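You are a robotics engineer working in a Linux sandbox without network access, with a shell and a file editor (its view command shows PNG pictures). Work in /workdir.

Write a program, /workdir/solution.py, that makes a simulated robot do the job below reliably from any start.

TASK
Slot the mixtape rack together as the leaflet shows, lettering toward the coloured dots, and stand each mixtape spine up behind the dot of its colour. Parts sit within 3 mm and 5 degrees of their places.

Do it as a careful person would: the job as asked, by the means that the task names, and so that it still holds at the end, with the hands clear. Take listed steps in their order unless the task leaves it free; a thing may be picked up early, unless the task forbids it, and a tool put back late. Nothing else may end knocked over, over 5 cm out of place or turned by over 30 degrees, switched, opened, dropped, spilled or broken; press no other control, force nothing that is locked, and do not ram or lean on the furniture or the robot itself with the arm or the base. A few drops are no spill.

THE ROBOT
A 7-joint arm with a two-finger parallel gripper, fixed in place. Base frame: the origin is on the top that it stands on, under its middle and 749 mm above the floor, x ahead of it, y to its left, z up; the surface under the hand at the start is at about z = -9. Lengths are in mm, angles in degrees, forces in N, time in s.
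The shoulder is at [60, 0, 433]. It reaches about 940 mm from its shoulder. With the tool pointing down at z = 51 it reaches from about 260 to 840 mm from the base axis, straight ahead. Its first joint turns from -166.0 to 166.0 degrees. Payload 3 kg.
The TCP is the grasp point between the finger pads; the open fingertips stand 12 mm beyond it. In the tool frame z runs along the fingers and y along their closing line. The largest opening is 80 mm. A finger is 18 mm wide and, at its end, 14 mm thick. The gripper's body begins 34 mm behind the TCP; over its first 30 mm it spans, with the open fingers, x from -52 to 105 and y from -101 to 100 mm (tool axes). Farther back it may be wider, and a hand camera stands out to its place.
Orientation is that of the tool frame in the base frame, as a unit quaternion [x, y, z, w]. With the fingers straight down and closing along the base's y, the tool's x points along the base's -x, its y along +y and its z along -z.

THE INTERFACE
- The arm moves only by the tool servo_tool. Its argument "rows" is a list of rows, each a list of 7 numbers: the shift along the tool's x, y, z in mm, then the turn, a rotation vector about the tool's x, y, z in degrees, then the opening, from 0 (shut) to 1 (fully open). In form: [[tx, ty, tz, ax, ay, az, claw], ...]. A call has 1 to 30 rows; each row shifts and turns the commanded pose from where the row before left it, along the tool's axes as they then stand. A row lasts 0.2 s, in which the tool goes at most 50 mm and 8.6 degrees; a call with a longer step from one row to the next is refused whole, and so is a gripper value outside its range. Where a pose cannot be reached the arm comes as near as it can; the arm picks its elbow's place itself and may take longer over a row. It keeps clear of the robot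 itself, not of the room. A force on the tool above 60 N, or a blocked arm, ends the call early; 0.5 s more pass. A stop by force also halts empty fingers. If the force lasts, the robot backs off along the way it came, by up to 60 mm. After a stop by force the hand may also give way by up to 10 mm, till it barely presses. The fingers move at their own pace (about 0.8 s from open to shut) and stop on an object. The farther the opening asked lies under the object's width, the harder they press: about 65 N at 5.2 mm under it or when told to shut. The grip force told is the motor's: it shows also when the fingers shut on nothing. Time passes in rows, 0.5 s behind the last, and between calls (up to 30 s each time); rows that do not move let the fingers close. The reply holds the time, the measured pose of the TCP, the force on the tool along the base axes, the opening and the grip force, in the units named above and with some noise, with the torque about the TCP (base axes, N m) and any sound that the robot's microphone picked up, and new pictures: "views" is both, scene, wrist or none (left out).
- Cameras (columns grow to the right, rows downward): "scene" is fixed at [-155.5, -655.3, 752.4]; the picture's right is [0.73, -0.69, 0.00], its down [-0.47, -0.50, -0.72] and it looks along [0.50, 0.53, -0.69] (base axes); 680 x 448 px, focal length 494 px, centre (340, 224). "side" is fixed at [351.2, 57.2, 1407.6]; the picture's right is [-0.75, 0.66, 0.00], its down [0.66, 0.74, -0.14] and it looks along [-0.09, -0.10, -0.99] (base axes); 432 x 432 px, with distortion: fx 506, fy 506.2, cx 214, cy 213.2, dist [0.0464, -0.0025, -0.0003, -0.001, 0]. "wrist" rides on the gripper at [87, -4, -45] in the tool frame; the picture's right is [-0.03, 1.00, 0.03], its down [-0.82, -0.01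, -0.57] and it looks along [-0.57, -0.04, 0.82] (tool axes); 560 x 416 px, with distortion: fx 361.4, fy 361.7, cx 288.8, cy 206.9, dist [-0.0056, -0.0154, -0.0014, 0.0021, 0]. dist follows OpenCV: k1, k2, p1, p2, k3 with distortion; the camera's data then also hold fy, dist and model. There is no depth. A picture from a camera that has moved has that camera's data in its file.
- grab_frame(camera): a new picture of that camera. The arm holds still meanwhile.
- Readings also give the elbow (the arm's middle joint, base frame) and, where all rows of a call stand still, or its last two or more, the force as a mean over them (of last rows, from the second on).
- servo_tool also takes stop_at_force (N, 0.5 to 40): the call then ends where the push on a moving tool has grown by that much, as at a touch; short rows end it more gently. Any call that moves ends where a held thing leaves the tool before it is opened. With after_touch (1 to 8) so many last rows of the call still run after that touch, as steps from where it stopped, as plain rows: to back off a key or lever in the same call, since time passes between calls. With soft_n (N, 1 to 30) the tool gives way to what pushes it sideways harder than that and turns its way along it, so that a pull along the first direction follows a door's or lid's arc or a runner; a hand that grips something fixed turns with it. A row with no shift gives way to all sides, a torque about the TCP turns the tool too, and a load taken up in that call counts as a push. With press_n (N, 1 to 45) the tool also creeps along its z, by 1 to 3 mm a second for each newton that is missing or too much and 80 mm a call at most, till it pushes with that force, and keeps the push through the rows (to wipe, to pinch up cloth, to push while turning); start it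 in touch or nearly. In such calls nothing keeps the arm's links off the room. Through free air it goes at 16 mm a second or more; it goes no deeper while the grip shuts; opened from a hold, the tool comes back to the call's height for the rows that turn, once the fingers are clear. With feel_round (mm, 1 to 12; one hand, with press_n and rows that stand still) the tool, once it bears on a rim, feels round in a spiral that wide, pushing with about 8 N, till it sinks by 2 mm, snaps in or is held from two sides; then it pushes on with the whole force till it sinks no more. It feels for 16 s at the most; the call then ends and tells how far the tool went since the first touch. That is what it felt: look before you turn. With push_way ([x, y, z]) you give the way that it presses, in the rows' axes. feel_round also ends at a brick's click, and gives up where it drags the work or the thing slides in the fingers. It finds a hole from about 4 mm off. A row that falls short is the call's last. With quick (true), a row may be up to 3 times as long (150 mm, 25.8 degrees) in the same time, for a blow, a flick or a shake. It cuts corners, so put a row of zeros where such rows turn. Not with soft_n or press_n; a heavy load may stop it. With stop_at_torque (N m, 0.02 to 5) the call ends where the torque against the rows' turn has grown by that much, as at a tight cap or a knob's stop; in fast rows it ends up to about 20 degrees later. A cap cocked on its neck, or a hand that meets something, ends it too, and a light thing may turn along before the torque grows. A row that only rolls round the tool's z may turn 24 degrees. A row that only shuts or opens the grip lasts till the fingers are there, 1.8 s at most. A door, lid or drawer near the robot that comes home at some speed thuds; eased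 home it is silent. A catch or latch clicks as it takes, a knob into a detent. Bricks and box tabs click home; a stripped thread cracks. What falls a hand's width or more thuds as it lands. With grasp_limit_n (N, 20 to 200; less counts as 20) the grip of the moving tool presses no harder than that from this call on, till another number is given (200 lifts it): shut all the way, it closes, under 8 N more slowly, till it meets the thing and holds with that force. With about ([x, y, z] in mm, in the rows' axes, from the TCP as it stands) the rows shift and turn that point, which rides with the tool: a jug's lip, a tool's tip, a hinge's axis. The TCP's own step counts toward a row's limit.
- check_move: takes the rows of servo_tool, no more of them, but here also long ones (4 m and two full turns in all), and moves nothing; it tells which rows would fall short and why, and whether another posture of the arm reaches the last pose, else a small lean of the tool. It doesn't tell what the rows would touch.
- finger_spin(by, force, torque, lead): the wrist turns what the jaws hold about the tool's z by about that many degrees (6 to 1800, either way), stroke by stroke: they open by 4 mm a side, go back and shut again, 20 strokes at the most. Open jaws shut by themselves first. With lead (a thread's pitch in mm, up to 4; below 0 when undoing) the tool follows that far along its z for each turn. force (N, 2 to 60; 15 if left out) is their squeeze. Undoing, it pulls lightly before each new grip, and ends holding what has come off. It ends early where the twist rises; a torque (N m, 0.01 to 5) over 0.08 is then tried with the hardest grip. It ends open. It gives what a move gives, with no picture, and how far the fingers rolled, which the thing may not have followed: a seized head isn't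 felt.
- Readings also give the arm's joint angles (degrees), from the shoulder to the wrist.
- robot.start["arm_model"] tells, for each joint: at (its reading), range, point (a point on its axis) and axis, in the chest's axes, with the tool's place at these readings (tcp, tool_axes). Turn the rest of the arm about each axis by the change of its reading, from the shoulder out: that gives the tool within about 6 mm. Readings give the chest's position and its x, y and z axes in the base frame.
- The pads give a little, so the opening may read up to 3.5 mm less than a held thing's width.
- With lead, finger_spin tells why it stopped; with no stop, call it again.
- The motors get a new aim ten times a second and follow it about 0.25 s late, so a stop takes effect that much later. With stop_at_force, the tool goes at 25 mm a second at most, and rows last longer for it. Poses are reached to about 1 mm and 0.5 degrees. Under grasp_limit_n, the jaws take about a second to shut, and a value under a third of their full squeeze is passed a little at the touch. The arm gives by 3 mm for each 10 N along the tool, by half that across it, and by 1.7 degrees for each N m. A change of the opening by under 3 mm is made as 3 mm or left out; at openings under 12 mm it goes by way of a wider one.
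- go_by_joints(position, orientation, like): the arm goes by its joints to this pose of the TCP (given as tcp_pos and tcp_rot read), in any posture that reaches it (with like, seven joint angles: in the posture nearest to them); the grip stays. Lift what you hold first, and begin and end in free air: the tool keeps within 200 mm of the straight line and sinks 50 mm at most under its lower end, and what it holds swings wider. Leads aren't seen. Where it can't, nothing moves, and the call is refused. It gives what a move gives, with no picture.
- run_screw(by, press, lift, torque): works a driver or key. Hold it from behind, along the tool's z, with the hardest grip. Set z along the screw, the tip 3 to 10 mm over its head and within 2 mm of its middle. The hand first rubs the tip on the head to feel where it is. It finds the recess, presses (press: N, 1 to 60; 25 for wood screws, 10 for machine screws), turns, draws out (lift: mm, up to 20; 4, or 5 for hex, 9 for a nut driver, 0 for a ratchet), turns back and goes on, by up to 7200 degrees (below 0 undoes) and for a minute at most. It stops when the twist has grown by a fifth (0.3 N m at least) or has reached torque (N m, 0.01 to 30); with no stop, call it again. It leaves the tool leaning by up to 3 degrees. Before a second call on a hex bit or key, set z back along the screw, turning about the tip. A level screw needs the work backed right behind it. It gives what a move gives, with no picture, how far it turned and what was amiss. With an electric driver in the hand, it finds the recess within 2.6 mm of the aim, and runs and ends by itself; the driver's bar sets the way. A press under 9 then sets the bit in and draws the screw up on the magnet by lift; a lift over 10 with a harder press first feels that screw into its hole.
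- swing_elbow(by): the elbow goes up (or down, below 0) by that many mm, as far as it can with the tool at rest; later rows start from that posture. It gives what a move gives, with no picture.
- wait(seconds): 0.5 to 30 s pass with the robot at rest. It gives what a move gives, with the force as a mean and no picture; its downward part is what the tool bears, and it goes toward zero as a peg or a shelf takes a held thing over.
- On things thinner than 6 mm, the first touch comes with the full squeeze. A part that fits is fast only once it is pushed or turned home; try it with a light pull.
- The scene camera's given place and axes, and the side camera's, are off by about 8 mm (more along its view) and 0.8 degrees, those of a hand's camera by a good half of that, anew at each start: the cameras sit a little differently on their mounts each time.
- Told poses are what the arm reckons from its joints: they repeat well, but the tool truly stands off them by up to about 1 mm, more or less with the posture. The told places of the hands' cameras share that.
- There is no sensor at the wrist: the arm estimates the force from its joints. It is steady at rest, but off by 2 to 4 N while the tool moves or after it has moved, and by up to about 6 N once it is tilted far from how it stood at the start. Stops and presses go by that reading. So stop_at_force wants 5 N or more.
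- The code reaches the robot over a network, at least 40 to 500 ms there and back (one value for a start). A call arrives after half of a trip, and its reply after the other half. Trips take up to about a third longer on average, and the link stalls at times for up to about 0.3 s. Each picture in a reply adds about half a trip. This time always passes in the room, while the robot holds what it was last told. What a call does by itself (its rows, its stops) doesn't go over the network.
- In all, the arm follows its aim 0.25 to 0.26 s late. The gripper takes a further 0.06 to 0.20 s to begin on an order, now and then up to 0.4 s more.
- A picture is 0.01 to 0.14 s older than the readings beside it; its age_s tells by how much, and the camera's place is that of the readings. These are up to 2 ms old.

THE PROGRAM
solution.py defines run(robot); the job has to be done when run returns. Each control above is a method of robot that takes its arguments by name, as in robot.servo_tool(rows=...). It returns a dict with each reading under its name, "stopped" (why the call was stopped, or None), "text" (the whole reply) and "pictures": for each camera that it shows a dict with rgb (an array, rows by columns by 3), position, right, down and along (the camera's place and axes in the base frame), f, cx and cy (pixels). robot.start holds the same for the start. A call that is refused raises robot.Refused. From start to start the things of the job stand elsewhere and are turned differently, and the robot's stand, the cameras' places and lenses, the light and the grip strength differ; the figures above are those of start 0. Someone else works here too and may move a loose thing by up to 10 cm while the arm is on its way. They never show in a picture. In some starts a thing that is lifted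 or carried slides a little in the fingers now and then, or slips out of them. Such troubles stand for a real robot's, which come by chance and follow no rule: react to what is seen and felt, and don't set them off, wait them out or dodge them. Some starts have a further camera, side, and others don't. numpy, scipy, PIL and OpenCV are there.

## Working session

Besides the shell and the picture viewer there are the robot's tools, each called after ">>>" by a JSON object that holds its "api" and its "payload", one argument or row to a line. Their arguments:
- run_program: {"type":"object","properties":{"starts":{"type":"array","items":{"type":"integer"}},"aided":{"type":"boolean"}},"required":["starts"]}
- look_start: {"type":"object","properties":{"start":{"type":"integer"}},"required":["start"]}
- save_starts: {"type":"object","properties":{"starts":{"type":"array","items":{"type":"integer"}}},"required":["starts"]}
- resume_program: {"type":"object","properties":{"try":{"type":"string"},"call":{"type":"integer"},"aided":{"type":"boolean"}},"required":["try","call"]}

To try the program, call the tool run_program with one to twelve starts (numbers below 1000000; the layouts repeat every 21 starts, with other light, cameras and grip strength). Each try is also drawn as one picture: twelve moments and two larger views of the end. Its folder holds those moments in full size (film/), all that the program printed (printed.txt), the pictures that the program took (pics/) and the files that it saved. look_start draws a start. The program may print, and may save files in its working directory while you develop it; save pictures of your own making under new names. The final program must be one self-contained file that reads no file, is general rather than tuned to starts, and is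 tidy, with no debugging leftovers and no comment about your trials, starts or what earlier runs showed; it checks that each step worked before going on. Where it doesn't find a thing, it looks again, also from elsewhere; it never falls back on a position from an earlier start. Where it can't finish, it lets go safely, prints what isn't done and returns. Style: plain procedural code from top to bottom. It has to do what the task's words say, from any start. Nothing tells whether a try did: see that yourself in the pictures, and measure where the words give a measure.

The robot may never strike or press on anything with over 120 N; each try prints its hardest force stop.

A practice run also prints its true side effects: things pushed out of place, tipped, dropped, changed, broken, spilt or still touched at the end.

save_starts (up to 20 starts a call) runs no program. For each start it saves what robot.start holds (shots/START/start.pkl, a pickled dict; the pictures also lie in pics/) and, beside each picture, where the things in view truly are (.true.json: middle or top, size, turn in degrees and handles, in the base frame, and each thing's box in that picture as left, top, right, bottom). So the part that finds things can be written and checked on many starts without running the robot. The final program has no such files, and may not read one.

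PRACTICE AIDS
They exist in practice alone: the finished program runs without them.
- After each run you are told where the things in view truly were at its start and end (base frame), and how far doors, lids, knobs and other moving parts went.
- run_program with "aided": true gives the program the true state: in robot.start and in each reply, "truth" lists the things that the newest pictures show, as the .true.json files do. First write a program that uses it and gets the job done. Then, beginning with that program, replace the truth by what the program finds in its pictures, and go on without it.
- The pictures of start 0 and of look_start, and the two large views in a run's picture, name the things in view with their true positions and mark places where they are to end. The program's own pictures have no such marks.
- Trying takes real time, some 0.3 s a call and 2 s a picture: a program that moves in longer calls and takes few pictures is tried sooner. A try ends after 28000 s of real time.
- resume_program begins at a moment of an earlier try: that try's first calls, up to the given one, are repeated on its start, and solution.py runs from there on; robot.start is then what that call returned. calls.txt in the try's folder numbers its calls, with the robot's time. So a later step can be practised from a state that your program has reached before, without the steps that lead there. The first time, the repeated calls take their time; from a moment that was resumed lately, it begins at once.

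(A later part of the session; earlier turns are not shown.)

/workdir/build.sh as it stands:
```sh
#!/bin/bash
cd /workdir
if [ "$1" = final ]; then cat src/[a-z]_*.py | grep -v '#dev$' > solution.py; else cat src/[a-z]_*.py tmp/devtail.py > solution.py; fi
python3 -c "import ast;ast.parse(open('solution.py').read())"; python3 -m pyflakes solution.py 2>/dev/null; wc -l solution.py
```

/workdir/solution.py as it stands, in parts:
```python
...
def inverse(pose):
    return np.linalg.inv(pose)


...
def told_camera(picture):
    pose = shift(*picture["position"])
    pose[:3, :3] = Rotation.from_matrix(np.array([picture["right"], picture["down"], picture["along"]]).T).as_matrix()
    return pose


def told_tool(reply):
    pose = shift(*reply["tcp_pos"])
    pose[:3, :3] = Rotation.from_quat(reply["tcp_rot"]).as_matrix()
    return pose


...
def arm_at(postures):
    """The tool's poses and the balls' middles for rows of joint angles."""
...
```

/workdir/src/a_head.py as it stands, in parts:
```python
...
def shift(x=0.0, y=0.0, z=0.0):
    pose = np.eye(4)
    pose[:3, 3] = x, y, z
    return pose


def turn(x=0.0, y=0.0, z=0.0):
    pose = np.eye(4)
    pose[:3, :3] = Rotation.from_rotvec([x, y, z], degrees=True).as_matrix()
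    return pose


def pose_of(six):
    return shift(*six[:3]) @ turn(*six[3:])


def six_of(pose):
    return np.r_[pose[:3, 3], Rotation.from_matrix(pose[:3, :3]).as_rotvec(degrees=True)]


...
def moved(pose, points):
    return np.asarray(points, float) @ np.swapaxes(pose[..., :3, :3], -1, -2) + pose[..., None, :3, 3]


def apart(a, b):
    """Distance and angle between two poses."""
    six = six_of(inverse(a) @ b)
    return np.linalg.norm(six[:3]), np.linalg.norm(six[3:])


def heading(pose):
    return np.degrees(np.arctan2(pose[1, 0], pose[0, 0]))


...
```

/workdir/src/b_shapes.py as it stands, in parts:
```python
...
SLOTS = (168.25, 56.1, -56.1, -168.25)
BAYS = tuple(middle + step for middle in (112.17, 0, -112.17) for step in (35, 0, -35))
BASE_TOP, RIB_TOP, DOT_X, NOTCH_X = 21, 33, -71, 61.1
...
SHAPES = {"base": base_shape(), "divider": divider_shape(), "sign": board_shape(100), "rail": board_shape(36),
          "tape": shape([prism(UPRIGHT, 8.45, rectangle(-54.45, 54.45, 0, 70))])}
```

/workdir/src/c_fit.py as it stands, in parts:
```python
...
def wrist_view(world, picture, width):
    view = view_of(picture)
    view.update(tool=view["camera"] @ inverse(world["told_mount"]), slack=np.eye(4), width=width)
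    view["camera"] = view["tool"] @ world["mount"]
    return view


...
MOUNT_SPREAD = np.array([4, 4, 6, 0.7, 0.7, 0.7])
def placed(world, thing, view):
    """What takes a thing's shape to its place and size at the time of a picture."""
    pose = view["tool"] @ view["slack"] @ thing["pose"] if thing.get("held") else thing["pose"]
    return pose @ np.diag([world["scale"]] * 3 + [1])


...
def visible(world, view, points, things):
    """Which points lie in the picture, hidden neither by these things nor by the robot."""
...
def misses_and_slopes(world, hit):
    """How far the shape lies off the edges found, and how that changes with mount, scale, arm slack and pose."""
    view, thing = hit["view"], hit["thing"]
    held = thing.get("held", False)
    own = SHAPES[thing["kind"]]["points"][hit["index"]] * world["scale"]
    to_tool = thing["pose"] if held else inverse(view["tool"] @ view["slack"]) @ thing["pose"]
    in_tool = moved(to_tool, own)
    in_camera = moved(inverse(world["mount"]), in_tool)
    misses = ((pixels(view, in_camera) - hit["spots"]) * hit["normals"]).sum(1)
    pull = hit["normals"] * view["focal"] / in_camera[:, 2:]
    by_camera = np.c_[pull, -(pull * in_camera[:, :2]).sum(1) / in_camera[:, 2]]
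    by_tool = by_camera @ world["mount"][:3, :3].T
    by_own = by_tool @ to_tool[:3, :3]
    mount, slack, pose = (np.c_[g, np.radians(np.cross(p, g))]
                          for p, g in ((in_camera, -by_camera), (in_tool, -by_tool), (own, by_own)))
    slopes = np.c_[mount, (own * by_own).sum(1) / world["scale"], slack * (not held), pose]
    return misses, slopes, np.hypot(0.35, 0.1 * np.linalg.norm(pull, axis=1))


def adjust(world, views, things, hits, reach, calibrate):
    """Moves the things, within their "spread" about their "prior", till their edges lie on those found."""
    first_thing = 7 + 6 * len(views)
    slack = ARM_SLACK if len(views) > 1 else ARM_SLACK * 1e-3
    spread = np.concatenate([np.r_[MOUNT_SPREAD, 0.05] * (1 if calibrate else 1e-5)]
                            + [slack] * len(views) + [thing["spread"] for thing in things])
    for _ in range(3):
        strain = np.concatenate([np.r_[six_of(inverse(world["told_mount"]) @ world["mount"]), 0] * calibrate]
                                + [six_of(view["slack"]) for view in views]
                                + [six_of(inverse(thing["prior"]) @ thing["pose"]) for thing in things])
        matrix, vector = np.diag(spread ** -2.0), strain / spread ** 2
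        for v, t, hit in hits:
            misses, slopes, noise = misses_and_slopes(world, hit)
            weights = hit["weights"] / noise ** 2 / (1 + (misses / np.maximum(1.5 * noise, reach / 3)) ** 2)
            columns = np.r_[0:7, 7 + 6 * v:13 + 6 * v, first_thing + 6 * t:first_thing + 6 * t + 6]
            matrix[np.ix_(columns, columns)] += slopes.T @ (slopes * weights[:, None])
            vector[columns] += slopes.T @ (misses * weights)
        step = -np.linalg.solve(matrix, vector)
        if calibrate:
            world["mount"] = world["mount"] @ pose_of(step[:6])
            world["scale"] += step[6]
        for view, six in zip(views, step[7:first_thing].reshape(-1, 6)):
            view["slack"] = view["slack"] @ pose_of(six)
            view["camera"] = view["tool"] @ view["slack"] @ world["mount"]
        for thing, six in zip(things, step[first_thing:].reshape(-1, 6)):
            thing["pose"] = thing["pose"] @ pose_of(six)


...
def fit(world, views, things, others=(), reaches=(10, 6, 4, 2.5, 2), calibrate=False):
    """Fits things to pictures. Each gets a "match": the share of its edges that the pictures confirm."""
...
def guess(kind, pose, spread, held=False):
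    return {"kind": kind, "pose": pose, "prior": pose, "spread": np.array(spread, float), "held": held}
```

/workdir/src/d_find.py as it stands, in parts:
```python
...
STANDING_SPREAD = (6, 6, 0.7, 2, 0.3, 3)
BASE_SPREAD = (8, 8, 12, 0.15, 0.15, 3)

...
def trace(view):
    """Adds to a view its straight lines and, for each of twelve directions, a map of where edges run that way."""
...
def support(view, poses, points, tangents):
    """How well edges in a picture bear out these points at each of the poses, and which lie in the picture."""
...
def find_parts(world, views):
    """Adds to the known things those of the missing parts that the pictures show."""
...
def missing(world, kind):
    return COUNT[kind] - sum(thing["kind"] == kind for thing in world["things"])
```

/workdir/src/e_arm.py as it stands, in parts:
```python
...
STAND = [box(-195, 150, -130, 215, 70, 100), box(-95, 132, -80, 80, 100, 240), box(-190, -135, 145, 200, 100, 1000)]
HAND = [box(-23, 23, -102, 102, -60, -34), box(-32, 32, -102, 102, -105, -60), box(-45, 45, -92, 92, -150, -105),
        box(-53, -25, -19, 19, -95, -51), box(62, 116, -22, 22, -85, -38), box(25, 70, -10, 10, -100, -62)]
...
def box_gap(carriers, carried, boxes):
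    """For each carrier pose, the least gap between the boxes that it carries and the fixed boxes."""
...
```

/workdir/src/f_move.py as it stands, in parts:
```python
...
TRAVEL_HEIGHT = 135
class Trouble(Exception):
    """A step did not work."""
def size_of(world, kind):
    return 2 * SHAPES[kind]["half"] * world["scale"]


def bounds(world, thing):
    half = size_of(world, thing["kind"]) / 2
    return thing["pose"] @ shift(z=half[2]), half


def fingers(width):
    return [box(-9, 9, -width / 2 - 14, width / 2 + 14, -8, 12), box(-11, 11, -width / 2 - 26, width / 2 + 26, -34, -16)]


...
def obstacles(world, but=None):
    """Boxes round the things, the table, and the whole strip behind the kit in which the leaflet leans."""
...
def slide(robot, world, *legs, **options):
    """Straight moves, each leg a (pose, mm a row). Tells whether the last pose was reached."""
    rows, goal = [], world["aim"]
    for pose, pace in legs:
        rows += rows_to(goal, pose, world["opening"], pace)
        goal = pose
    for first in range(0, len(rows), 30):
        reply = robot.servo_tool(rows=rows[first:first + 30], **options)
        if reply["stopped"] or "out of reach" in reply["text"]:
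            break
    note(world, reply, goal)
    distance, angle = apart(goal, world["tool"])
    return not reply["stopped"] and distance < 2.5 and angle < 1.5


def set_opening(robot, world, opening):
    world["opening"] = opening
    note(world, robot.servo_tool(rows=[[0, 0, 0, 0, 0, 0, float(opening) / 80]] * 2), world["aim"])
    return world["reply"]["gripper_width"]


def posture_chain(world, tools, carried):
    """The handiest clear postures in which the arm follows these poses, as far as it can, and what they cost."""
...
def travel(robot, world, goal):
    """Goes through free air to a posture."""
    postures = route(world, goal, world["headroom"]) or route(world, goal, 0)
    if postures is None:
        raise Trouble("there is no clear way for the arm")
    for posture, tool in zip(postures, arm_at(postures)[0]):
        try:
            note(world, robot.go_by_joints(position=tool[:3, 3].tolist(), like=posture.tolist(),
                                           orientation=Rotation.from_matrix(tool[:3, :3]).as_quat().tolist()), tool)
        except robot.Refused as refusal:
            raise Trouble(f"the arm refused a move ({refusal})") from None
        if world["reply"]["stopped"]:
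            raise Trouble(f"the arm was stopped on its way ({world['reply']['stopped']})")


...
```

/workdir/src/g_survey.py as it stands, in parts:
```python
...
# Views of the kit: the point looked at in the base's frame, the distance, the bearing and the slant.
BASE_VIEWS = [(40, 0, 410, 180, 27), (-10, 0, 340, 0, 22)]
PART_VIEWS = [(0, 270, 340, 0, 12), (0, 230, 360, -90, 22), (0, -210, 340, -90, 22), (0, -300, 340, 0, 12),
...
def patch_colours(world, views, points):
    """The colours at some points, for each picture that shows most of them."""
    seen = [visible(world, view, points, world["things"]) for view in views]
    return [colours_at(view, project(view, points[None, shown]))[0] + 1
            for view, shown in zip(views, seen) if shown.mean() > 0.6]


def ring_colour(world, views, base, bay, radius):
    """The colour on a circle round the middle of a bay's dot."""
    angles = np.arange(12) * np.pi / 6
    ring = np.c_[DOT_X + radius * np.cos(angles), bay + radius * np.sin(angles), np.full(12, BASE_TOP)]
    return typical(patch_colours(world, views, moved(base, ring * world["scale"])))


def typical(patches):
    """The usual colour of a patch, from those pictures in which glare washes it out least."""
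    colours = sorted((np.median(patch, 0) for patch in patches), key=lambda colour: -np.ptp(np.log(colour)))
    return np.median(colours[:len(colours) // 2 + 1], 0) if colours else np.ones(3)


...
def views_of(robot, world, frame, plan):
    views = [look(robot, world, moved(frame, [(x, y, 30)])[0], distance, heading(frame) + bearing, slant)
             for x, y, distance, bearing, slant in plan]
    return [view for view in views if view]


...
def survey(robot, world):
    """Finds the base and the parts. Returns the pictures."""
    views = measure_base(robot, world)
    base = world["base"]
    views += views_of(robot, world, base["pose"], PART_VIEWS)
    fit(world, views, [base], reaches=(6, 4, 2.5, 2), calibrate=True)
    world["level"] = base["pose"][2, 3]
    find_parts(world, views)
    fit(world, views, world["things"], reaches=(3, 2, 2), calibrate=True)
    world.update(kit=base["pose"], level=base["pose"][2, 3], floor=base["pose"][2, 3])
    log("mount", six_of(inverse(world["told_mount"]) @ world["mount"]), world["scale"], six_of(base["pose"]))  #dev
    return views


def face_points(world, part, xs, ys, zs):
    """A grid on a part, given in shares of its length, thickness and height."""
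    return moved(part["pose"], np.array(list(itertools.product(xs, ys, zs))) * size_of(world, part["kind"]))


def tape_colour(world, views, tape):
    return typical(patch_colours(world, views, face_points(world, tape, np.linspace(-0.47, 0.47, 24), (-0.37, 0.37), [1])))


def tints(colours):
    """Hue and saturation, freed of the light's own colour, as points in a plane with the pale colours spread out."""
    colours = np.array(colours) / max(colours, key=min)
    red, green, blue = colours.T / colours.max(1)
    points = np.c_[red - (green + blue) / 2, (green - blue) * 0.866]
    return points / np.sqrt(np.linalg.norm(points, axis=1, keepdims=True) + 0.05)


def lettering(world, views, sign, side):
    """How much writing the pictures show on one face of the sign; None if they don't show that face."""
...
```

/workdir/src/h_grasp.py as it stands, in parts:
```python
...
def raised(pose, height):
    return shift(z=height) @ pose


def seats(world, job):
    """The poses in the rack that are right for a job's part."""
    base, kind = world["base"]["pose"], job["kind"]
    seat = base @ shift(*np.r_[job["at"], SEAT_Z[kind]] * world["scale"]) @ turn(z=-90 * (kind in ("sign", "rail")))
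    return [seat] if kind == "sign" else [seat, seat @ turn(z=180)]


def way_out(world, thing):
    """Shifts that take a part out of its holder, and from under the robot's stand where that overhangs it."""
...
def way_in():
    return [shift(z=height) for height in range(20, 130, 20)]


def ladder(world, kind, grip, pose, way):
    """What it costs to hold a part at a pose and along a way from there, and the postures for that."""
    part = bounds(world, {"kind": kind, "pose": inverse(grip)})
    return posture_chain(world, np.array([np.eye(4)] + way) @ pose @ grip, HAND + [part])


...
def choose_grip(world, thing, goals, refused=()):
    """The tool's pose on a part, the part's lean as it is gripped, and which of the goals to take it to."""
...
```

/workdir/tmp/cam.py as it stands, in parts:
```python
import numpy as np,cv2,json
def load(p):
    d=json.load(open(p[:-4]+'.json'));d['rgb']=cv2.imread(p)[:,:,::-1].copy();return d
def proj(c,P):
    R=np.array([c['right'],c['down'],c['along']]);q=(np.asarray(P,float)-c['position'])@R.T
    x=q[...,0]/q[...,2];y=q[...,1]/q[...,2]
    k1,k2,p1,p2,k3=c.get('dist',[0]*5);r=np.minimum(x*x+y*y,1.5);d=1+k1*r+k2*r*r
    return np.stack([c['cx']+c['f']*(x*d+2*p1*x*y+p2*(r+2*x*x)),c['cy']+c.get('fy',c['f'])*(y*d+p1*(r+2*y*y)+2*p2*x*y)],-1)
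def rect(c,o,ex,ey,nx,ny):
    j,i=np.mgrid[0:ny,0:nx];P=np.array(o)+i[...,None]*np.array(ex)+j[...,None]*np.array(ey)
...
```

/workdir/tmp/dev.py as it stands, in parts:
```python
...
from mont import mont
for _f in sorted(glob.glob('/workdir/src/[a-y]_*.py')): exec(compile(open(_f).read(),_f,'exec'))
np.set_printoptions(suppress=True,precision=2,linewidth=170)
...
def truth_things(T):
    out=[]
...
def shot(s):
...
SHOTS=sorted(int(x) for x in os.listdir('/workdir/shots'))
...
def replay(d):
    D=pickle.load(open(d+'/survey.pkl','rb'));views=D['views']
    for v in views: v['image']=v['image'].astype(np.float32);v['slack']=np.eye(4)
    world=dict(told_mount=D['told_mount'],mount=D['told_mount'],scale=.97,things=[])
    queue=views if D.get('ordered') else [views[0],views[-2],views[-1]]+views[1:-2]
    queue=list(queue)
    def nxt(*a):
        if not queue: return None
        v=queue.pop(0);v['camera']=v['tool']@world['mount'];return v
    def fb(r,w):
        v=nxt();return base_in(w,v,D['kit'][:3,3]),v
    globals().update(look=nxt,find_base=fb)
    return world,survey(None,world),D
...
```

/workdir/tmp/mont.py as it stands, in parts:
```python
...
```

```bash
cd /workdir; cat > tmp/lf.py <<'E'
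exec(open('tmp/dev.py').read())
o=[]
for s in SHOTS:
    st,things,scale=shot(s);m=inverse(told_tool(st))@told_camera(st['pictures']['wrist'])
    o.append(f"{s}:{m[:3,3].round().astype(int)} {np.degrees(np.arctan2(-m[0,2],m[2,2])):.0f}")
print(' | '.join(o));print([j['range'] for j in st['arm_model']['joints']] if 'joints' in st['arm_model'] else st['arm_model'])
E
python3 tmp/lf.py
cat src/[a-e]_*.py > solution.py; cat >> solution.py <<'E'
def run(robot):
    np.set_printoptions(suppress=True,precision=1,linewidth=170)
    a=np.array(robot.start['joint angles']);b=np.array([-38.78,2.35,-9.96,165.9,0.74,12.06,-44]);print(a)
    for f in (.45,.4,.35,.3,.4,.5,.6,.7,.8,.9,1,0,.25,.5):
        q=a+(b-a)*f;T=arm_at(q)[0][0]
        try: print(f,robot.go_by_joints(position=T[:3,3].tolist(),orientation=Rotation.from_matrix(T[:3,:3]).as_quat().tolist(),like=q.tolist())['joint angles'],np.degrees(np.arccos(-T[2,2])).round())
        except robot.Refused as e: print(f,e)
E
```

```text
0:[ 86  -4 -46] 35 | 1:[ 87  -5 -48] 38 | 2:[ 87   3 -47] 36 | 3:[ 92   2 -49] 32 | 4:[ 93   2 -49] 38 | 6:[ 94  -5 -49] 34 | 7:[ 85  -1 -49] 31 | 8:[ 90   3 -50] 37 | 9:[ 85   3 -48] 34 | 10:[ 86   1 -51] 29 | 11:[ 85   3 -48] 39 | 12:[ 89   3 -49] 36 | 13:[ 91   4 -50] 37 | 14:[ 92   5 -52] 34 | 15:[ 91   2 -46] 38 | 17:[ 88   1 -47] 31 | 18:[ 94   3 -51] 30 | 19:[ 90   1 -52] 32 | 20:[ 90  -6 -47] 32 | 21:[ 87   3 -50] 35 | 26:[ 89  -5 -49] 33
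{'at': [-91.35, -8.09, -0.15, 150.68, -0.14, 37.3, -91.47], 'range': [[-164.0, 164.0], [-99.0, 99.0], [-164.0, 164.0], [6.0, 174.0], [-164.0, 164.0], [-33.0, 179.0], [-209.0, 119.0]], 'point': [[60.0, 0.0, 0.0], [60.0, 0.0, 0.0], [61.0, 44.4, 312.9], [58.9, -37.2, 324.5], [51.2, -335.9, 69.6], [51.2, -335.9, 69.6], [48.9, -424.1, -37.3]], 'axis': [[0.0, 0.0, 1.0], [0.9997, -0.0235, 0.0], [0.0033, 0.1406, 0.9901], [0.9997, -0.0262, 0.0004], [-0.0156, -0.6073, -0.7943], [0.9997, -0.0242, -0.0011], [-0.0012, -0.0018, -1.0]], 'slides': [False, False, False, False, False, False, False], 'tcp': [48.8, -424.3, -137.3], 'tool_axes': [[-1.0, -0.0014, 0.0012], [-0.0014, 1.0, -0.0018], [-0.0012, -0.0018, -1.0]]}
```

>>> {"api": "resume_program", "payload": {
  "try": "016_start1",
  "call": 51,
  "aided": true
}}

```text
start 1: the program ran to its end; ended at 137 s after 14 calls; force stops 0; side effects: wj rack wall2 is still touched; picture: runs/018_start1/film.png
truly, at the start (base frame, mm): rack divider middle [313.0, 48.0, 29.0], turned 174.0 degrees; rack divider middle [309.0, 3.0, 29.0], turned 174.0 degrees; rack divider middle [304.0, -43.0, 29.0], turned -5.0 degrees; rack divider middle [300.0, -89.0, 29.0], turned 174.0 degrees; front rail middle [152.0, -299.0, 17.0], turned 84.0 degrees; rack sign middle [404.0, -324.0, 48.0], turned 84.0 degrees; red mixtape middle [313.0, -688.0, 33.0], turned 174.0 degrees; orange mixtape middle [176.0, -620.0, 33.0], turned 174.0 degrees; yellow mixtape middle [320.0, -616.0, 33.0], turned 174.0 degrees; green mixtape middle [179.0, -584.0, 33.0], turned 174.0 degrees; teal mixtape middle [328.0, -543.0, 33.0], turned 174.0 degrees; blue mixtape middle [172.0, -656.0, 33.0], turned 174.0 degrees; purple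 mixtape middle [317.0, -652.0, 33.0], turned -6.0 degrees; pink mixtape middle [324.0, -579.0, 33.0], turned 174.0 degrees; white mixtape middle [183.0, -547.0, 33.0], turned 174.0 degrees; mixtape rack leaflet middle [567.0, -162.0, 117.0], turned -94.0 degrees
truly, at the end (base frame, mm): rack divider middle [313.0, 48.0, 29.0], turned 174.0 degrees; rack divider middle [309.0, 3.0, 29.0], turned 174.0 degrees; rack divider middle [414.0, -132.0, 167.0], turned -96.0 degrees; rack divider middle [294.0, -152.0, 34.0], turned 174.0 degrees; front rail middle [152.0, -299.0, 17.0], turned 84.0 degrees; rack sign middle [404.0, -324.0, 48.0], turned 84.0 degrees; red mixtape middle [313.0, -688.0, 33.0], turned 174.0 degrees; orange mixtape middle [176.0, -620.0, 33.0], turned 174.0 degrees; yellow mixtape middle [320.0, -616.0, 33.0], turned 174.0 degrees; green mixtape middle [179.0, -584.0, 33.0], turned 174.0 degrees; teal mixtape middle [328.0, -543.0, 33.0], turned 174.0 degrees; blue mixtape middle [172.0, -656.0, 33.0], turned 174.0 degrees; purple mixtape middle [317.0, -652.0, 33.0], turned -6.0 degrees; pink mixtape middle [324.0, -579.0, 33.0], turned 174.0 degrees; white mixtape middle [183.0, -547.0, 33.0], turned 174.0 degrees; mixtape rack leaflet middle [567.0, -162.0, 117.0], turned -94.0 degrees
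[  38.5   13.1  -56.8  153.7 -151.1  -21.3  -39.9]
0.45 it found no way there; nothing moved
0.4 it found no way there; nothing moved
0.35 [11.1, 9.2, -40.3, 158.2, -97.2, -9.8, -42.3] 14.0
0.3 [14.7, 9.7, -42.4, 158.1, -102.9, -11.3, -44.0] 13.0
0.4 [6.8, 8.8, -37.2, 158.4, -90.7, -7.8, -40.9] 15.0
0.5 [2.0, 7.7, -35.5, 159.9, -75.2, -4.7, -41.6] 15.0
0.6 [-4.6, 6.7, -31.7, 161.2, -58.9, -1.6, -43.1] 14.0
0.7 [-11.9, 5.5, -27.0, 162.6, -40.9, 2.0, -46.1] 12.0
0.8 [-17.0, 4.7, -24.9, 163.6, -27.0, 5.1, -45.3] 9.0
0.9 [-30.4, 3.6, -15.4, 164.7, -15.2, 8.6, -43.0] 5.0
1 [-33.9, 2.4, -14.6, 166.0, 1.1, 11.7, -44.1] 0.0
0 it found no way there; nothing moved
0.25 it found no way there; nothing moved
0.5 [-3.8, 7.4, -29.7, 159.5, -77.0, -3.9, -40.4] 15.0
```

```bash
cd /workdir; cat > tmp/t4.py <<'E'
exec(open('tmp/dev.py').read())
for d in sys.argv[1:]:
    world,views,D=replay(d);T=truth_things(D['truth']);b=world['base']
    rep=lambda:print(six_of(inverse(world['told_mount'])@world['mount']),round(world['scale'],4),round(b['pose'][2,3],1),'true',T[0]['pose'][2,3],round(b['match'],2),'slack',np.abs([six_of(v['slack']) for v in views]).max(0))
    rep()
    for k in range(2):
        for t in world['things']: t['prior']=t['pose']=shift(z=b['pose'][2,3]-t['pose'][2,3])@t['pose'];t['spread'][2]=30
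        fit(world,views,world['things'],reaches=(3,2),calibrate=True)
    rep()
E
python3 tmp/t4.py runs/016_start{7,8,9,4}
```

```text
[-2.38 -3.32  2.01  0.27 -0.68  0.9 ] 0.9513 20.3 true 7.0 0.92 slack [1.59 0.8  1.04 0.19 0.18 0.08]
[-2.37 -4.98  5.55  0.27 -0.68  0.9 ] 0.9518 16.2 true 7.0 0.92 slack [0.9  0.73 1.04 0.21 0.21 0.08]
[ 3.11  0.22  4.54 -0.09 -0.24  0.13] 0.9642 6.6 true 6.0 0.92 slack [0.23 0.21 0.48 0.02 0.08 0.04]
[ 3.11 -0.1   5.19 -0.09 -0.23  0.12] 0.9645 5.8 true 6.0 0.92 slack [0.25 0.19 0.43 0.03 0.06 0.04]
[-3.01 -1.46  3.81 -0.11  0.26 -0.2 ] 0.9961 6.3 true 5.0 0.95 slack [0.55 0.23 0.35 0.06 0.1  0.04]
[-3.   -2.06  5.01 -0.11  0.27 -0.2 ] 0.9965 4.9 true 5.0 0.95 slack [0.34 0.15 0.4  0.05 0.08 0.04]
[-1.97 -4.81  3.07 -0.05 -0.19  0.01] 0.9936 1.1 true 1.0 0.94 slack [0.34 0.27 0.41 0.04 0.06 0.09]
[-1.99 -4.96  3.46 -0.05 -0.19  0.01] 0.9935 0.8 true 1.0 0.95 slack [0.32 0.28 0.41 0.05 0.07 0.09]
```

```bash
cd /workdir; cat >> tmp/t4.py <<'E'
    for k in range(3):
        for t in world['things']: t['prior']=t['pose']
        H=fit(world,views,world['things'],reaches=(3,2),calibrate=True);rep()
    for i,v in enumerate(views):
        h=[x[2] for x in H if x[0]==i];print(i,six_of(v['slack']),np.round(np.mean(np.concatenate([x['confirmed'] for x in h])),2),v['tool'][:3,2],v['tool'][:3,3].round())
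    MOUNT_SPREAD*=5
    fit(world,views,world['things'],reaches=(3,2,2),calibrate=True);rep()
E
python3 tmp/t4.py runs/016_start7
```

```text
[-2.38 -3.32  2.01  0.27 -0.68  0.9 ] 0.9513 20.3 true 7.0 0.92 slack [1.59 0.8  1.04 0.19 0.18 0.08]
[-2.37 -4.98  5.55  0.27 -0.68  0.9 ] 0.9518 16.2 true 7.0 0.92 slack [0.9  0.73 1.04 0.21 0.21 0.08]
[-2.37 -4.94  5.43  0.27 -0.68  0.9 ] 0.9518 16.3 true 7.0 0.92 slack [0.89 0.73 1.04 0.21 0.2  0.08]
[-2.37 -4.95  5.44  0.27 -0.68  0.9 ] 0.9518 16.3 true 7.0 0.92 slack [0.9  0.73 1.03 0.21 0.21 0.08]
[-2.37 -4.96  5.47  0.27 -0.68  0.9 ] 0.9518 16.3 true 7.0 0.92 slack [0.9  0.73 1.03 0.21 0.21 0.08]
0 [-0.5   0.73  0.31 -0.05 -0.02  0.01] 0.92 [-0.25  0.12 -0.96] [ 256. -214.  345.]
1 [ 0.21 -0.54  0.35  0.15 -0.02 -0.03] 0.94 [ 0.06 -0.07 -1.  ] [ 441. -240.  357.]
2 [ 0.35  0.43  0.49 -0.15 -0.02 -0.03] 0.96 [-0.34  0.11 -0.93] [ 291. -216.  305.]
3 [ 0.15  0.58  0.53 -0.17  0.   -0.02] 0.95 [-0.31  0.11 -0.95] [323.  45. 308.]
4 [-0.9  -0.28  0.28  0.21  0.11 -0.04] 0.95 [ 0.03 -0.08 -1.  ] [378. 103. 304.]
5 [-0.5   0.2  -0.02 -0.03 -0.19  0.03] 0.94 [ 0.09  0.14 -0.99] [ 270. -382.  303.]
6 [ 0.56 -0.3  -0.03 -0.01 -0.1  -0.02] 0.96 [-0.3   0.11 -0.95] [ 243. -519.  308.]
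7 [ 0.11 -0.48 -1.03  0.04  0.02  0.03] 0.96 [-0.08 -0.14 -0.99] [ 246. -530.  322.]
8 [ 0.57 -0.38 -0.82  0.01  0.21  0.08] 0.59 [-0.02  0.29 -0.96] [ 298. -168.  257.]
[-2.35 -5.07  5.74  0.27 -0.69  0.91] 0.9518 16.0 true 7.0 0.92 slack [0.85 0.72 1.03 0.21 0.21 0.08]
```

```bash
cd /workdir; python3 - <<'E'
def sub(p,a,b):
    s=open('/workdir/src/'+p).read();assert a in s,(p,a);open('/workdir/src/'+p,'w').write(s.replace(a,b))
sub('f_move.py','''    for posture, tool in zip(postures, arm_at(postures)[0]):
        try:
            note(world, robot.go_by_joints(position=tool[:3, 3].tolist(), like=posture.tolist(),
                                           orientation=Rotation.from_matrix(tool[:3, :3]).as_quat().tolist()), tool)
        except robot.Refused as refusal:
            raise Trouble(f"the arm refused a move ({refusal})") from None
        if world["reply"]["stopped"]:
            raise Trouble(f"the arm was stopped on its way ({world['reply']['stopped']})")
''','''    while postures:
        tool = arm_at(postures[0])[0][0]
        try:
            note(world, robot.go_by_joints(position=tool[:3, 3].tolist(), like=postures[0].tolist(),
                                           orientation=Rotation.from_matrix(tool[:3, :3]).as_quat().tolist()), tool)
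        except robot.Refused as refusal:
            log("  refused", world["posture"], postures[0], refusal)  #dev
            if abs(postures[0] - world["posture"]).max() < 12 or len(postures) > 12:
                raise Trouble(f"the arm refused a move ({refusal})") from None
            postures.insert(0, (world["posture"] + postures[0]) / 2)
            continue
        if abs(postures[0] - world["posture"]).max() > 15: log("  other posture", world["posture"], postures[0])  #dev
        if world["reply"]["stopped"]:
            raise Trouble(f"the arm was stopped on its way ({world['reply']['stopped']})")
        postures.pop(0)
''')
sub('f_move.py','''    return not reply["stopped"] and distance < 2.5 and angle < 1.5''','''    return not reply["stopped"] and distance < 4 and angle < 2.5''')
# fit: unknowns about a pivot
sub('c_fit.py','''((in_camera, -by_camera), (in_tool, -by_tool), (own, by_own)))''','''((in_camera, -by_camera), (in_tool, -by_tool), (own - thing["pivot"][:3, 3], by_own)))''')
sub('c_fit.py','''[six_of(inverse(thing["prior"]) @ thing["pose"]) for thing in things]''','''[six_of(inverse(thing["prior"]) @ thing["pose"] @ thing["pivot"]) for thing in things]''')
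sub('c_fit.py','''thing["pose"] = thing["pose"] @ pose_of(six)''','''thing["pose"] = thing["pose"] @ thing["pivot"] @ pose_of(six) @ inverse(thing["pivot"])''')
sub('c_fit.py','''    return {"kind": kind, "pose": pose, "prior": pose, "spread": np.array(spread, float), "held": held}''','''    """A thing to be fitted. A held one has its pose in the tool's frame, and turns about the point that is gripped."""
    pivot = shift(*inverse(pose)[:3, 3] * held)
    return {"kind": kind, "pose": pose, "held": held, "pivot": pivot, "prior": pose @ pivot, "spread": np.array(spread, float)}''')
sub('g_survey.py','BASE_VIEWS = [(40, 0, 410, 180, 27), (-10, 0, 340, 0, 22)]','BASE_VIEWS = [(10, 0, 370, 180, 8), (-10, 0, 350, 0, 12)]')
s=open('/workdir/src/g_survey.py').read()
a=s.index('    fit(world, views, world["things"], reaches=(3, 2, 2), calibrate=True)');b=s.index('def face_points')
s=s[:a]+'''    world.update(floor=world["level"], headroom=TRAVEL_HEIGHT)

    # A touch on a rib of the base gives the height more surely than the pictures do.
    rib = base["pose"] @ shift(0, BAYS[3] / 2 * world["scale"], RIB_TOP * world["scale"])
    error = press(robot, world, base, rib, 6, 22) - rib[2, 3]
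    log("level", world["level"], "touch", error)  #dev
    world["mount"] = shift(*np.mean([view["tool"][2, :3] for view in views], 0) * error) @ world["mount"]
    for view in views:
        view.update(slack=np.eye(4), camera=view["tool"] @ world["mount"])
    for thing in world["things"]:
        spread = (8, 8, 0.3, 0.1, 0.1, 3) if thing is base else STANDING_SPREAD
        thing.update(guess(thing["kind"], raised(thing["pose"], error), spread))
    fit(world, views, world["things"], reaches=(7, 5, 3, 2, 2), calibrate=True)
    world.update(kit=base["pose"], level=base["pose"][2, 3], floor=base["pose"][2, 3])
    log("mount", six_of(inverse(world["told_mount"]) @ world["mount"]), round(world["scale"], 3), six_of(base["pose"]), np.abs([six_of(v["slack"]) for v in views]).max(0))  #dev
    world["dots"] = tints([ring_colour(world, views, base["pose"], bay, 1.2) for bay in BAYS])
    take_stock(world, views)
    dump(world, views)  #dev


def forget(world, thing):
    world["things"] = [other for other in world["things"] if other is not thing]


def refit(world, views, thing, spread, nudges=()):
    """Measures a thing afresh where it is believed to be and, if it matches poorly, at places nudged from there.

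    Tells whether it was found, or None if the pictures don't show its place.
    """
    others, best = [other for other in world["things"] if other is not thing], None
    pivot = guess(thing["kind"], thing["pose"], spread, thing["held"])["pivot"]
    for nudge in [np.eye(4), *nudges]:
        trial = guess(thing["kind"], thing["pose"] @ pivot @ nudge @ inverse(pivot), spread, thing["held"])
        fit(world, [dict(view) for view in views], [trial], others, (12, 8, 5, 3, 2) if thing["held"] else (7, 4, 3, 2, 2))
        if best is None or (trial["match"] > best["match"] + 0.04 and trial["shown"] > 0.6 * best["shown"]):
            best = trial
        if best["match"] > 0.87 or best["shown"] < 2:
            break
    log("  refit", thing["kind"], "held" * thing["held"], six_of(inverse(thing["pose"] @ pivot) @ best["pose"] @ pivot), round(best["match"], 2), round(best["shown"]))  #dev
    if best["match"] < 0.55:
        return None if best["shown"] < 15 else False
    change = best["pose"] @ inverse(thing["pose"])
    for other in world["things"]:
        if other is thing or (thing["kind"] == "base" and other.get("job")):
            other["pose"] = change @ other["pose"]
    return True


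def find_rack(world, views):
    """Searches for the base, with all that is set in it, round the place where it last stood."""
    base, clouds = world["base"], []
    rack = [thing for thing in world["things"] if thing is base or thing.get("job")]
    for view, thing in itertools.product(views, rack):
        form, pose = SHAPES[thing["kind"]], placed(world, thing, view)
        points, tangents = moved(pose, form["points"][::16]), form["tangents"][::16] @ thing["pose"][:3, :3].T
        seen = visible(world, view, points, rack)
        clouds.append((view, points[seen], tangents[seen]))
    shifts = np.array([shift(x, y) for x, y in itertools.product(range(-114, 115, 3), repeat=2) if np.hypot(x, y) < 115])
    found = []
    for angle in np.arange(-30, 31, 1.5):
        changes = base["pose"] @ shifts @ turn(z=angle) @ inverse(base["pose"])
        likeness = sum(support(view, changes, points, tangents)[0].sum(1) for view, points, tangents in clouds)
        found.append((likeness.max(), shifts[likeness.argmax()] @ turn(z=angle)))
    nudges = [nudge for _, nudge in sorted(found, key=lambda entry: -entry[0])[:4]]
    if not refit(world, views, base, RACK_SPREAD, nudges):
        raise Trouble("the rack can't be found again")


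def take_stock(world, views):
    """Brings all that is known about the things into line with new pictures."""
    for view in views:
        if "edges" not in view:
            trace(view)
    if refit(world, views, world["base"], RACK_SPREAD) is False:
        find_rack(world, views)
    for part in world["things"][1:]:
        spread = SEATED_SPREAD if part.get("job") else STANDING_SPREAD
        if not part["held"] and refit(world, views, part, spread) is False:
            forget(world, part)
    find_parts(world, views)
    for tape in world["things"]:
        if tape["kind"] == "tape" and not tape["held"]:
            spine = patch_colours(world, views, face_points(world, tape, np.linspace(-0.47, 0.47, 24), (-0.37, 0.37), [1]))
            tape["spine"] = tape.get("spine", []) + spine


def look_round(robot, world, point, bearings=(0, 90, -90)):
    frame = shift(*point[:2], world["level"]) @ turn(z=heading(world["kit"]))
    views = views_of(robot, world, frame, [(0, 0, 360, bearing, 16) for bearing in bearings])
    if views:
        take_stock(world, views)


'''+s[b:]
a=s.index('def tape_colour');b=s.index('def tints');s=s[:a]+s[b:]
s=s.replace('"""Finds the base and the parts. Returns the pictures."""','"""Finds the base, the dots\' colours and the parts."""')
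open('/workdir/src/g_survey.py','w').write(s)
sub('d_find.py','BASE_SPREAD = (8, 8, 12, 0.15, 0.15, 3)','''SEATED_SPREAD = (2, 2, 2, 2, 1.5, 1.5)
BASE_SPREAD = (20, 20, 40, 0.15, 0.15, 3)
RACK_SPREAD = (2, 2, 0.7, 0.1, 0.1, 0.7)''')
E
cat > src/i_work.py <<'E'
# ---------------------------------------------------------------- taking a part and putting it in

# Heights over its seat at which a part is aimed afresh, and under which it has entered its joint.
AIM_HEIGHTS = {"divider": (40,), "sign": (50,), "rail": (50,), "tape": (82, 56)}
ENTERED = {"divider": 17, "sign": 26, "rail": 26, "tape": 8}
BOARD_PROBES = [(x, 0) for x in (0, 4, -4, 8, -8, 12, -12)]
PROBES = {"divider": [(0, 0), (0, 0.8), (0, -0.8), (1.8, 0), (-1.8, 0), (0, 1.6), (0, -1.6)],
          "sign": BOARD_PROBES, "rail": BOARD_PROBES, "tape": [(0, 0), (3, 0), (-3, 0), (0, 2), (0, -2), (6, 0), (-6, 0)]}
LENGTHWISE = [shift(x=side * x) for x in (5, 10, 16, 22, 28) for side in (-1, 1)]
SLIDES = [shift(x, 0, z) @ turn(y=pitch) for pitch in (0, -4, 4) for z in (0, -3, -6, -9) for x in (0, -3, 3, -7, 7)]


def is_board(part):
    return part["kind"] in ("sign", "rail")


def press(robot, world, thing, spot, force, doubt):
    """Presses with shut fingers on a spot whose height is known to within `doubt`. Returns the height that is felt."""
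    way, boxes, choices = [shift(z=height) for height in (0, 25, 50, 75)], obstacles(world, thing) + STAND, []
    for angle, lean in itertools.product(range(0, 360, 30), (0, -15, 15)):
        tool = spot @ turn(z=angle) @ turn(y=180 + lean) @ shift(z=-12)
        gap = min(box_gap([tool], HAND, obstacles(world) + STAND)[0], box_gap([tool], fingers(0), boxes)[0] + 10)
        cost, postures = posture_chain(world, np.array(way) @ tool, HAND) if gap > 3 else (np.inf, [])
        if len(postures) == len(way):
            choices.append((cost + abs(lean) + 20 * max(1 - gap / (10 + doubt), 0), tool, postures[-1], lean))
    if not choices:
        raise Trouble("the fingers can't reach the spot to press on")
    _, tool, posture, lean = min(choices, key=lambda choice: choice[0])
    set_opening(robot, world, 0)
    travel(robot, world, posture)
    slide(robot, world, (raised(tool, doubt), 5), (raised(tool, -doubt - 0.4 * force), 2), stop_at_force=force)
    felt, height = world["reply"]["stopped"], world["tool"][2, 3] - 12 - 8 * np.sin(np.radians(abs(lean)))
    slide(robot, world, (raised(tool, 75), 15))
    if not felt or height > spot[2, 3] + doubt:
        raise Trouble("the fingers did not meet the spot where it was seen")
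    return height


def look_at_board(robot, world, board):
    """Measures the sign or the rail from both sides. The sign's frame is set so that its lettering faces -y."""
    views = views_of(robot, world, board["pose"], [(0, 0, 370, bearing, 18) for bearing in (90, -90)])
    if views and not refit(world, views, board, STANDING_SPREAD, LENGTHWISE):
        raise Trouble("it is not where it was")
    if board["kind"] == "sign":
        front, back = (lettering(world, views, board, side) for side in (-1, 1))
        log("lettering", front, back)  #dev
        if front is None and back is None:
            raise Trouble("neither of its faces can be seen")
        if (front or 0.07) < (back or 0.07):
            board["pose"] = board["pose"] @ turn(z=180)


def holds(world, part):
    return abs(world["reply"]["gripper_width"] - size_of(world, part["kind"])[1] + 1) < 3


def check_hold(world, part):
    if not holds(world, part):
        raise Trouble("the fingers don't hold it")


def pull_free(robot, world, part):
    """Draws a held part out of its holder. One that is wedged askew would lift the tray, so it is tipped out."""
    tool, length = world["aim"], size_of(world, part["kind"])[0]
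    if slide(robot, world, (raised(tool, 6), 1.5), (raised(tool, 18), 3), stop_at_force=9):
        return
    pose = tool @ part["pose"]
    straighten = turn(z=-np.clip((heading(world["kit"]) - heading(pose) + 45) % 90 - 45, -2, 2))
    for end in sorted((-1, 1), key=lambda end: -end * inverse(part["pose"])[0, 3]):
        check_hold(world, part)
        slide(robot, world, (tool, 2), stop_at_force=20)
        corner = pose @ shift(x=end * length / 2)
        for angle in (6.5, 8.5, 11):
            log("  stuck", world["reply"]["force"], world["reply"]["gripper_width"], world["reply"]["stopped"])  #dev
            tipped = raised(corner, -1.5) @ turn(y=end * angle) @ inverse(corner) @ tool
            slide(robot, world, (tipped, 0.8), (tipped @ straighten, 1), stop_at_force=28)
            if world["reply"]["stopped"]:
                break
            if world["reply"]["force"][2] > -9 and slide(robot, world, (raised(world["aim"], 16), 2), stop_at_force=9):
                return
    raise Trouble("it is stuck in its holder")


def take(robot, world, part, job):
    """Grips a part and lifts it. Returns the number of the seat for which the grip is meant."""
    kind = part["kind"]
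    if is_board(part):
        look_at_board(robot, world, part)
    grip, lean, number = choose_grip(world, part, seats(world, job), job["failed grips"])
    way = way_out(world, part)
    postures = ladder(world, kind, grip, part["pose"] @ turn(x=lean), way)[1]
    way = way[:len(postures) - 1]
    log("take", kind, six_of(grip), lean, number, len(way), round(world["price"], 1))  #dev
    job["failed grips"].append(grip)
    set_opening(robot, world, 44)
    travel(robot, world, postures[:5][-1])
    job["failed grips"].pop()
    before = part["pose"]
    spread, nudges = ((0.3, 2, 0.5, 1.5, 0.1, 1), []) if is_board(part) else ((3, 3, 0.7, 2, 0.2, 2), LENGTHWISE)
    if not refit(world, [snap(robot, world)], part, spread, nudges) or apart(before, part["pose"])[0] > 4:
        raise Trouble("it is not where it was")
    tool = part["pose"] @ turn(x=lean) @ grip
    set_opening(robot, world, size_of(world, kind)[1] + FINGER_ROOM[kind])
    world["way back"] = [step @ tool for step in way[:5]]
    if not slide(robot, world, (way[1] @ raised(tool, 6), 5), (raised(tool, 20), 4), (tool, 4), stop_at_force=8):
        job["failed grips"].append(grip)
        raise Trouble("the fingers did not get round it")
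    set_opening(robot, world, 0)
    log("  width", world["reply"]["gripper_width"], round(size_of(world, kind)[1], 1), world["reply"]["force"])  #dev
    check_hold(world, part)
    in_hand = six_of(grip @ inverse(world["tool"]) @ part["pose"] @ turn(x=lean)) * [1, 0, 1, 0, 1, 0]
    part.update(held=True, job=None, origin=(part["pose"] @ turn(x=lean), way), pose=inverse(grip) @ pose_of(in_hand))
    pull_free(robot, world, part)
    slide(robot, world, *[(step @ tool, 5) for step in way[1:]], stop_at_force=10)
    log("  lifted", world["reply"]["force"], world["reply"]["gripper_width"], world["reply"]["stopped"])  #dev
    check_hold(world, part)
    if world["reply"]["stopped"] or world["reply"]["force"][2] < -12:
        raise Trouble("it caught on something")
    return number


def aim(robot, world, part, job, number):
    """Looks at the rack and the held part. Returns the tool's pose at which the part would sit in its seat."""
    check_hold(world, part)
    view = snap(robot, world)
    if is_board(part):
        refit(world, [view], part, (0.01, 0.5, 0.6, 0.15, 0.4, 0.15), [shift(y=0.8), shift(y=-0.8)] + SLIDES[::5])
    else:
        refit(world, [view], part, (1.5, 0.5, 1.5, 0.2, 1.5, 0.2), SLIDES)
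    true_error(world, part)  #dev
    if not refit(world, [view], world["base"], RACK_SPREAD):
        raise Trouble("the rack is not where it was")
    return seats(world, job)[number] @ inverse(part["pose"])


def push_home(robot, world, kind, home):
    """Lowers the held part into its seat, gently till it has entered its joint. Returns how far it stays above."""
    legs = [(raised(home, AIM_HEIGHTS[kind][-1] - 4), 2), (raised(home, ENTERED[kind] + 14), 3.5), (raised(home, -2), 2)]
    slide(robot, world, *legs, stop_at_force=9)
    left = world["tool"][2, 3] - home[2, 3]
    log("  end", six_of(inverse(home) @ world["tool"]), world["reply"]["stopped"], world["reply"]["force"])  #dev
    for force in (15,) * int(left > 1.5) if kind == "tape" else (20, 30, 40):
        if left > ENTERED[kind] or (force > 20 and left < 1):
            break
        slide(robot, world, (raised(home, -3 - 0.35 * force), 1.5), stop_at_force=force)
        left = world["tool"][2, 3] - home[2, 3]
        log("  pressed", force, six_of(inverse(home) @ world["tool"]), world["reply"]["stopped"], world["reply"]["force"])  #dev
    return left


def let_go(robot, world, part, pose):
    part.update(held=False, pose=pose)
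    set_opening(robot, world, size_of(world, part["kind"])[1] + FINGER_ROOM[part["kind"]] * 0.75)
    slide(robot, world, (raised(world["aim"], 22), 4), stop_at_force=10)
    slide(robot, world, (raised(world["aim"], 50), 15))


def put_in(robot, world, part, job, number):
    kind = part["kind"]
    postures = ladder(world, kind, inverse(part["pose"]), seats(world, job)[number], way_in())[1]
    job["failed grips"].append(inverse(part["pose"]))
    if len(postures) < 4:
        raise Trouble("this grip doesn't reach its place")
    travel(robot, world, postures[-1])
    job["failed grips"].pop()
    home = aim(robot, world, part, job, number)
    for height in AIM_HEIGHTS[kind][:-1]:
        slide(robot, world, (raised(home, world["tool"][2, 3] - home[2, 3] - 5), 3), (raised(home, height), 5), stop_at_force=9)
        home = aim(robot, world, part, job, number)
    for probe in PROBES[kind]:
        height = AIM_HEIGHTS[kind][-1]
        slide(robot, world, (raised(home, max(world["tool"][2, 3] - home[2, 3] - 5, height)), 3), (raised(home, height), 5), stop_at_force=9)
        home = aim(robot, world, part, job, number) @ part["pose"] @ shift(*probe) @ inverse(part["pose"])
        left = push_home(robot, world, kind, home)
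        check_hold(world, part)
        if left < ENTERED[kind] - 5:
            part["job"] = job
            return let_go(robot, world, part, raised(seats(world, job)[number], max(left, 0)))
        slide(robot, world, (raised(world["aim"], max(height - left, 4)), 4), stop_at_force=12)
    raise Trouble("it does not go in")


def misfit(world, part):
    """How far the two lower corners of a part in the rack are from their places, along the part's axes."""
    length = size_of(world, part["kind"])[0]
    seat = min(seats(world, part["job"]), key=lambda seat: apart(seat, part["pose"])[1])
    corners = np.array([(-length / 2, 0, 0), (length / 2, 0, 0)])
    return moved(inverse(seat) @ part["pose"], corners) - corners


def sits_right(world, part):
    off = misfit(world, part)
    return np.linalg.norm(off.mean(0)) < 2.7 and abs(off).max() < 3.5


def settle(robot, world, part):
    """Looks at a part that has been let go in the rack, and presses down an end of it that stands high."""
    length, _, height = size_of(world, part["kind"])
    tilts = [shift(z=rise) @ turn(y=side * np.degrees(2 * rise / length)) for rise in (3, 6, 9) for side in (-1, 0, 1)]
    views = [] if is_board(part) else [snap(robot, world)]
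    for force in (20, 30, 38, 38, None):
        plan = [(0, 0, 330, 0, 40)] if is_board(part) else [(0, part["job"]["at"][1], 280, 0, 25)]
        views = views or views_of(robot, world, world["base"]["pose"], plan)
        if not (views and refit(world, views, world["base"], RACK_SPREAD) and refit(world, views, part, SEATED_SPREAD, tilts)):
            raise Trouble("it isn't seen in its place")
        off, views = misfit(world, part), []
        log("  misfit", off.ravel())  #dev
        if off[:, 2].max() < 1.5 or force is None:
            break
        spot = part["pose"] @ shift(0.32 * length * np.clip(off[1, 2] - off[0, 2], -1, 1), 0, height)
        press(robot, world, part, spot, 12 if part["kind"] == "tape" else force, 6 + off[:, 2].max())
    if not sits_right(world, part):
        raise Trouble("it doesn't sit right")


# ---------------------------------------------------------------- the job

def part_for(world, job):
    parts = [thing for thing in world["things"] if thing["kind"] == job["kind"]]
    if job["kind"] == "tape" and parts:
        unlike = ((world["dots"][:, None] - tints([typical(tape["spine"]) for tape in parts])) ** 2).sum(2)
        parts = [parts[number] for bay, number in zip(*linear_sum_assignment(unlike)) if BAYS[bay] == job["at"][1]]
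    free = [part for part in parts if not part.get("job") or part["job"] is job]
    return min(free, key=lambda part: apart(part["pose"], seats(world, job)[0])[0], default=None)


def do_job(robot, world, job):
    for x, y in SEARCH:
        if not missing(world, job["kind"]):
            break
        look_round(robot, world, moved(world["kit"], [(x, y, 0)])[0], (30, -120))
    part = part_for(world, job)
    if part is None:
        raise Trouble("it isn't seen standing anywhere")
    job["last seen"] = part["pose"][:3, 3]
    if apart(part["pose"], seats(world, job)[0])[0] < 18:
        part["job"] = job
    else:
        put_in(robot, world, part, job, take(robot, world, part, job))
    settle(robot, world, part)


SEARCH = [(0, 0), (0, 300), (0, -300), (-170, 0), (-150, 400), (-150, -400), (150, -450), (100, 480)]


def back_off(robot, world):
    """Takes the hand up from the work. A part that it still holds is put back where it came from."""
    part = next((thing for thing in world["things"] if thing["held"]), None)
    if part and not holds(world, part):
        forget(world, part)
        part = None
    if not part and world["opening"] == 0 and world["reply"]["gripper_width"] > 1:
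        set_opening(robot, world, world["reply"]["gripper_width"] + 5)
    higher = [pose for pose in world.pop("way back", []) if pose[2, 3] > world["tool"][2, 3] and apart(pose, world["tool"])[0] < 110]
    slide(robot, world, (raised(world["aim"], max(world["level"] + 190 - world["aim"][2, 3], 0)), 5), stop_at_force=12)
    if part:
        origin, way = part["origin"]
        postures = ladder(world, part["kind"], inverse(part["pose"]), origin, way)[1]
        travel(robot, world, postures[-1])
        steps = way[:len(postures) - 1][::-1] + [shift(z=-2)]
        slide(robot, world, *[(step @ origin @ inverse(part["pose"]), 3) for step in steps], stop_at_force=8)
        let_go(robot, world, part, origin)


def run(robot):
    DEV["robot"] = robot  #dev
    mount = inverse(told_tool(robot.start)) @ told_camera(robot.start["pictures"]["wrist"])
    world = {"told_mount": mount, "mount": mount, "scale": 0.97, "things": [], "floor": 300, "headroom": 0, "opening": 80}
    jobs = [{"kind": "divider", "at": (0, y)} for y in SLOTS]
    jobs += [{"kind": "sign", "at": (NOTCH_X, 0)}, {"kind": "rail", "at": (-NOTCH_X, 0)}]
    jobs += [{"kind": "tape", "at": (0, y)} for y in BAYS]
    note(world, robot.start, told_tool(robot.start))
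    slide(robot, world, (raised(world["aim"], max(380 - world["aim"][2, 3], 0)), 30))
    survey(robot, world)
    for job in jobs:
        job["failed grips"] = []
        for attempt in range(3):
            try:
                do_job(robot, world, job)
                break
            except Trouble as trouble:
                print(job["kind"], job["at"], trouble)
                log("TROUBLE", job["kind"], job["at"], trouble, six_of(world["tool"]))  #dev
                if "standing" in str(trouble): return  #dev
                back_off(robot, world)
                look_round(robot, world, job["last seen"])
                true_changes(world)  #dev
        else:
            return
    print("done")
E
cat > tmp/devtail.py <<'E'


DEV = {'truth':[]}
KIND={'rack divider':'divider','front rail':'rail','rack sign':'sign','tape rack base':'base'}
def log(*a):
    np.set_printoptions(suppress=True,precision=1,linewidth=170,formatter={'float_kind':lambda x:'%.1f'%x})
    with open("log.txt","a") as f: print(*[("STOP" if isinstance(x,str) and "as much as was asked" in x else round(float(x),3) if isinstance(x,(float,np.floating)) else x) for x in a],file=f)
def dump(world,views):
    import pickle
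    V=[{k:(x.astype(np.float16) if k=='image' else x) for k,x in v.items() if k not in('edges','lines')} for v in views]
    pickle.dump(dict(views=V,ordered=True,world={k:x for k,x in world.items() if k!='reply'},truth=DEV['robot'].start.get('truth')),open('survey.pkl','wb'))
def snap(robot,world):
    import pickle
    r=robot.grab_frame(camera="wrist");DEV['truth']=r.get('truth') or []
    v=wrist_view(world, r["pictures"]["wrist"], world["reply"]["gripper_width"]);DEV['n']=DEV.get('n',0)+1
    log(' snap',DEV['n'],'t',world['reply']['time_s'])
    with open('snaps.pkl','ab') as f: pickle.dump(({k:x for k,x in world.items() if k!='reply'}|{'truth':DEV['truth']},v['width']),f)
    return v
def _kind(t): return KIND.get(t['name'],'tape' if t['name'].endswith('mixtape') else None)
def true_error(world,part):
    P=world['tool']@bounds(world,part)[0]
    e=[(moved(inverse(P),[t['centre']])[0],t['tilt'],np.ptp(t['foot_top_z'])-size_of(world,part['kind'])[2]) for t in DEV['truth'] if _kind(t)==part['kind']]
    if e: log('  true',*min(e,key=lambda x:np.linalg.norm(x[0])))
def true_changes(world):
    for t in DEV['truth']:
        if _kind(t) and min([np.linalg.norm(bounds(world,x)[0][:3,3]-t['centre']) for x in world['things'] if x['kind']==_kind(t)]+[999])>4: log('UNKNOWN',t['name'],t['centre'],t['yaw'],t['tilt'],t['foot_top_z'])
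_note=note
def note(world,reply,aim):
    _note(world,reply,aim)
    x={k:v for k,v in reply.items() if k not in DEV['robot'].start and 'allow' not in k and 'mean' not in k and 'as much as' not in str(v)}
    if x: log('  !!',reply['time_s'],str(x)[:150],reply['tcp_pos'])
E
./build.sh
```

```text
1401 solution.py
```

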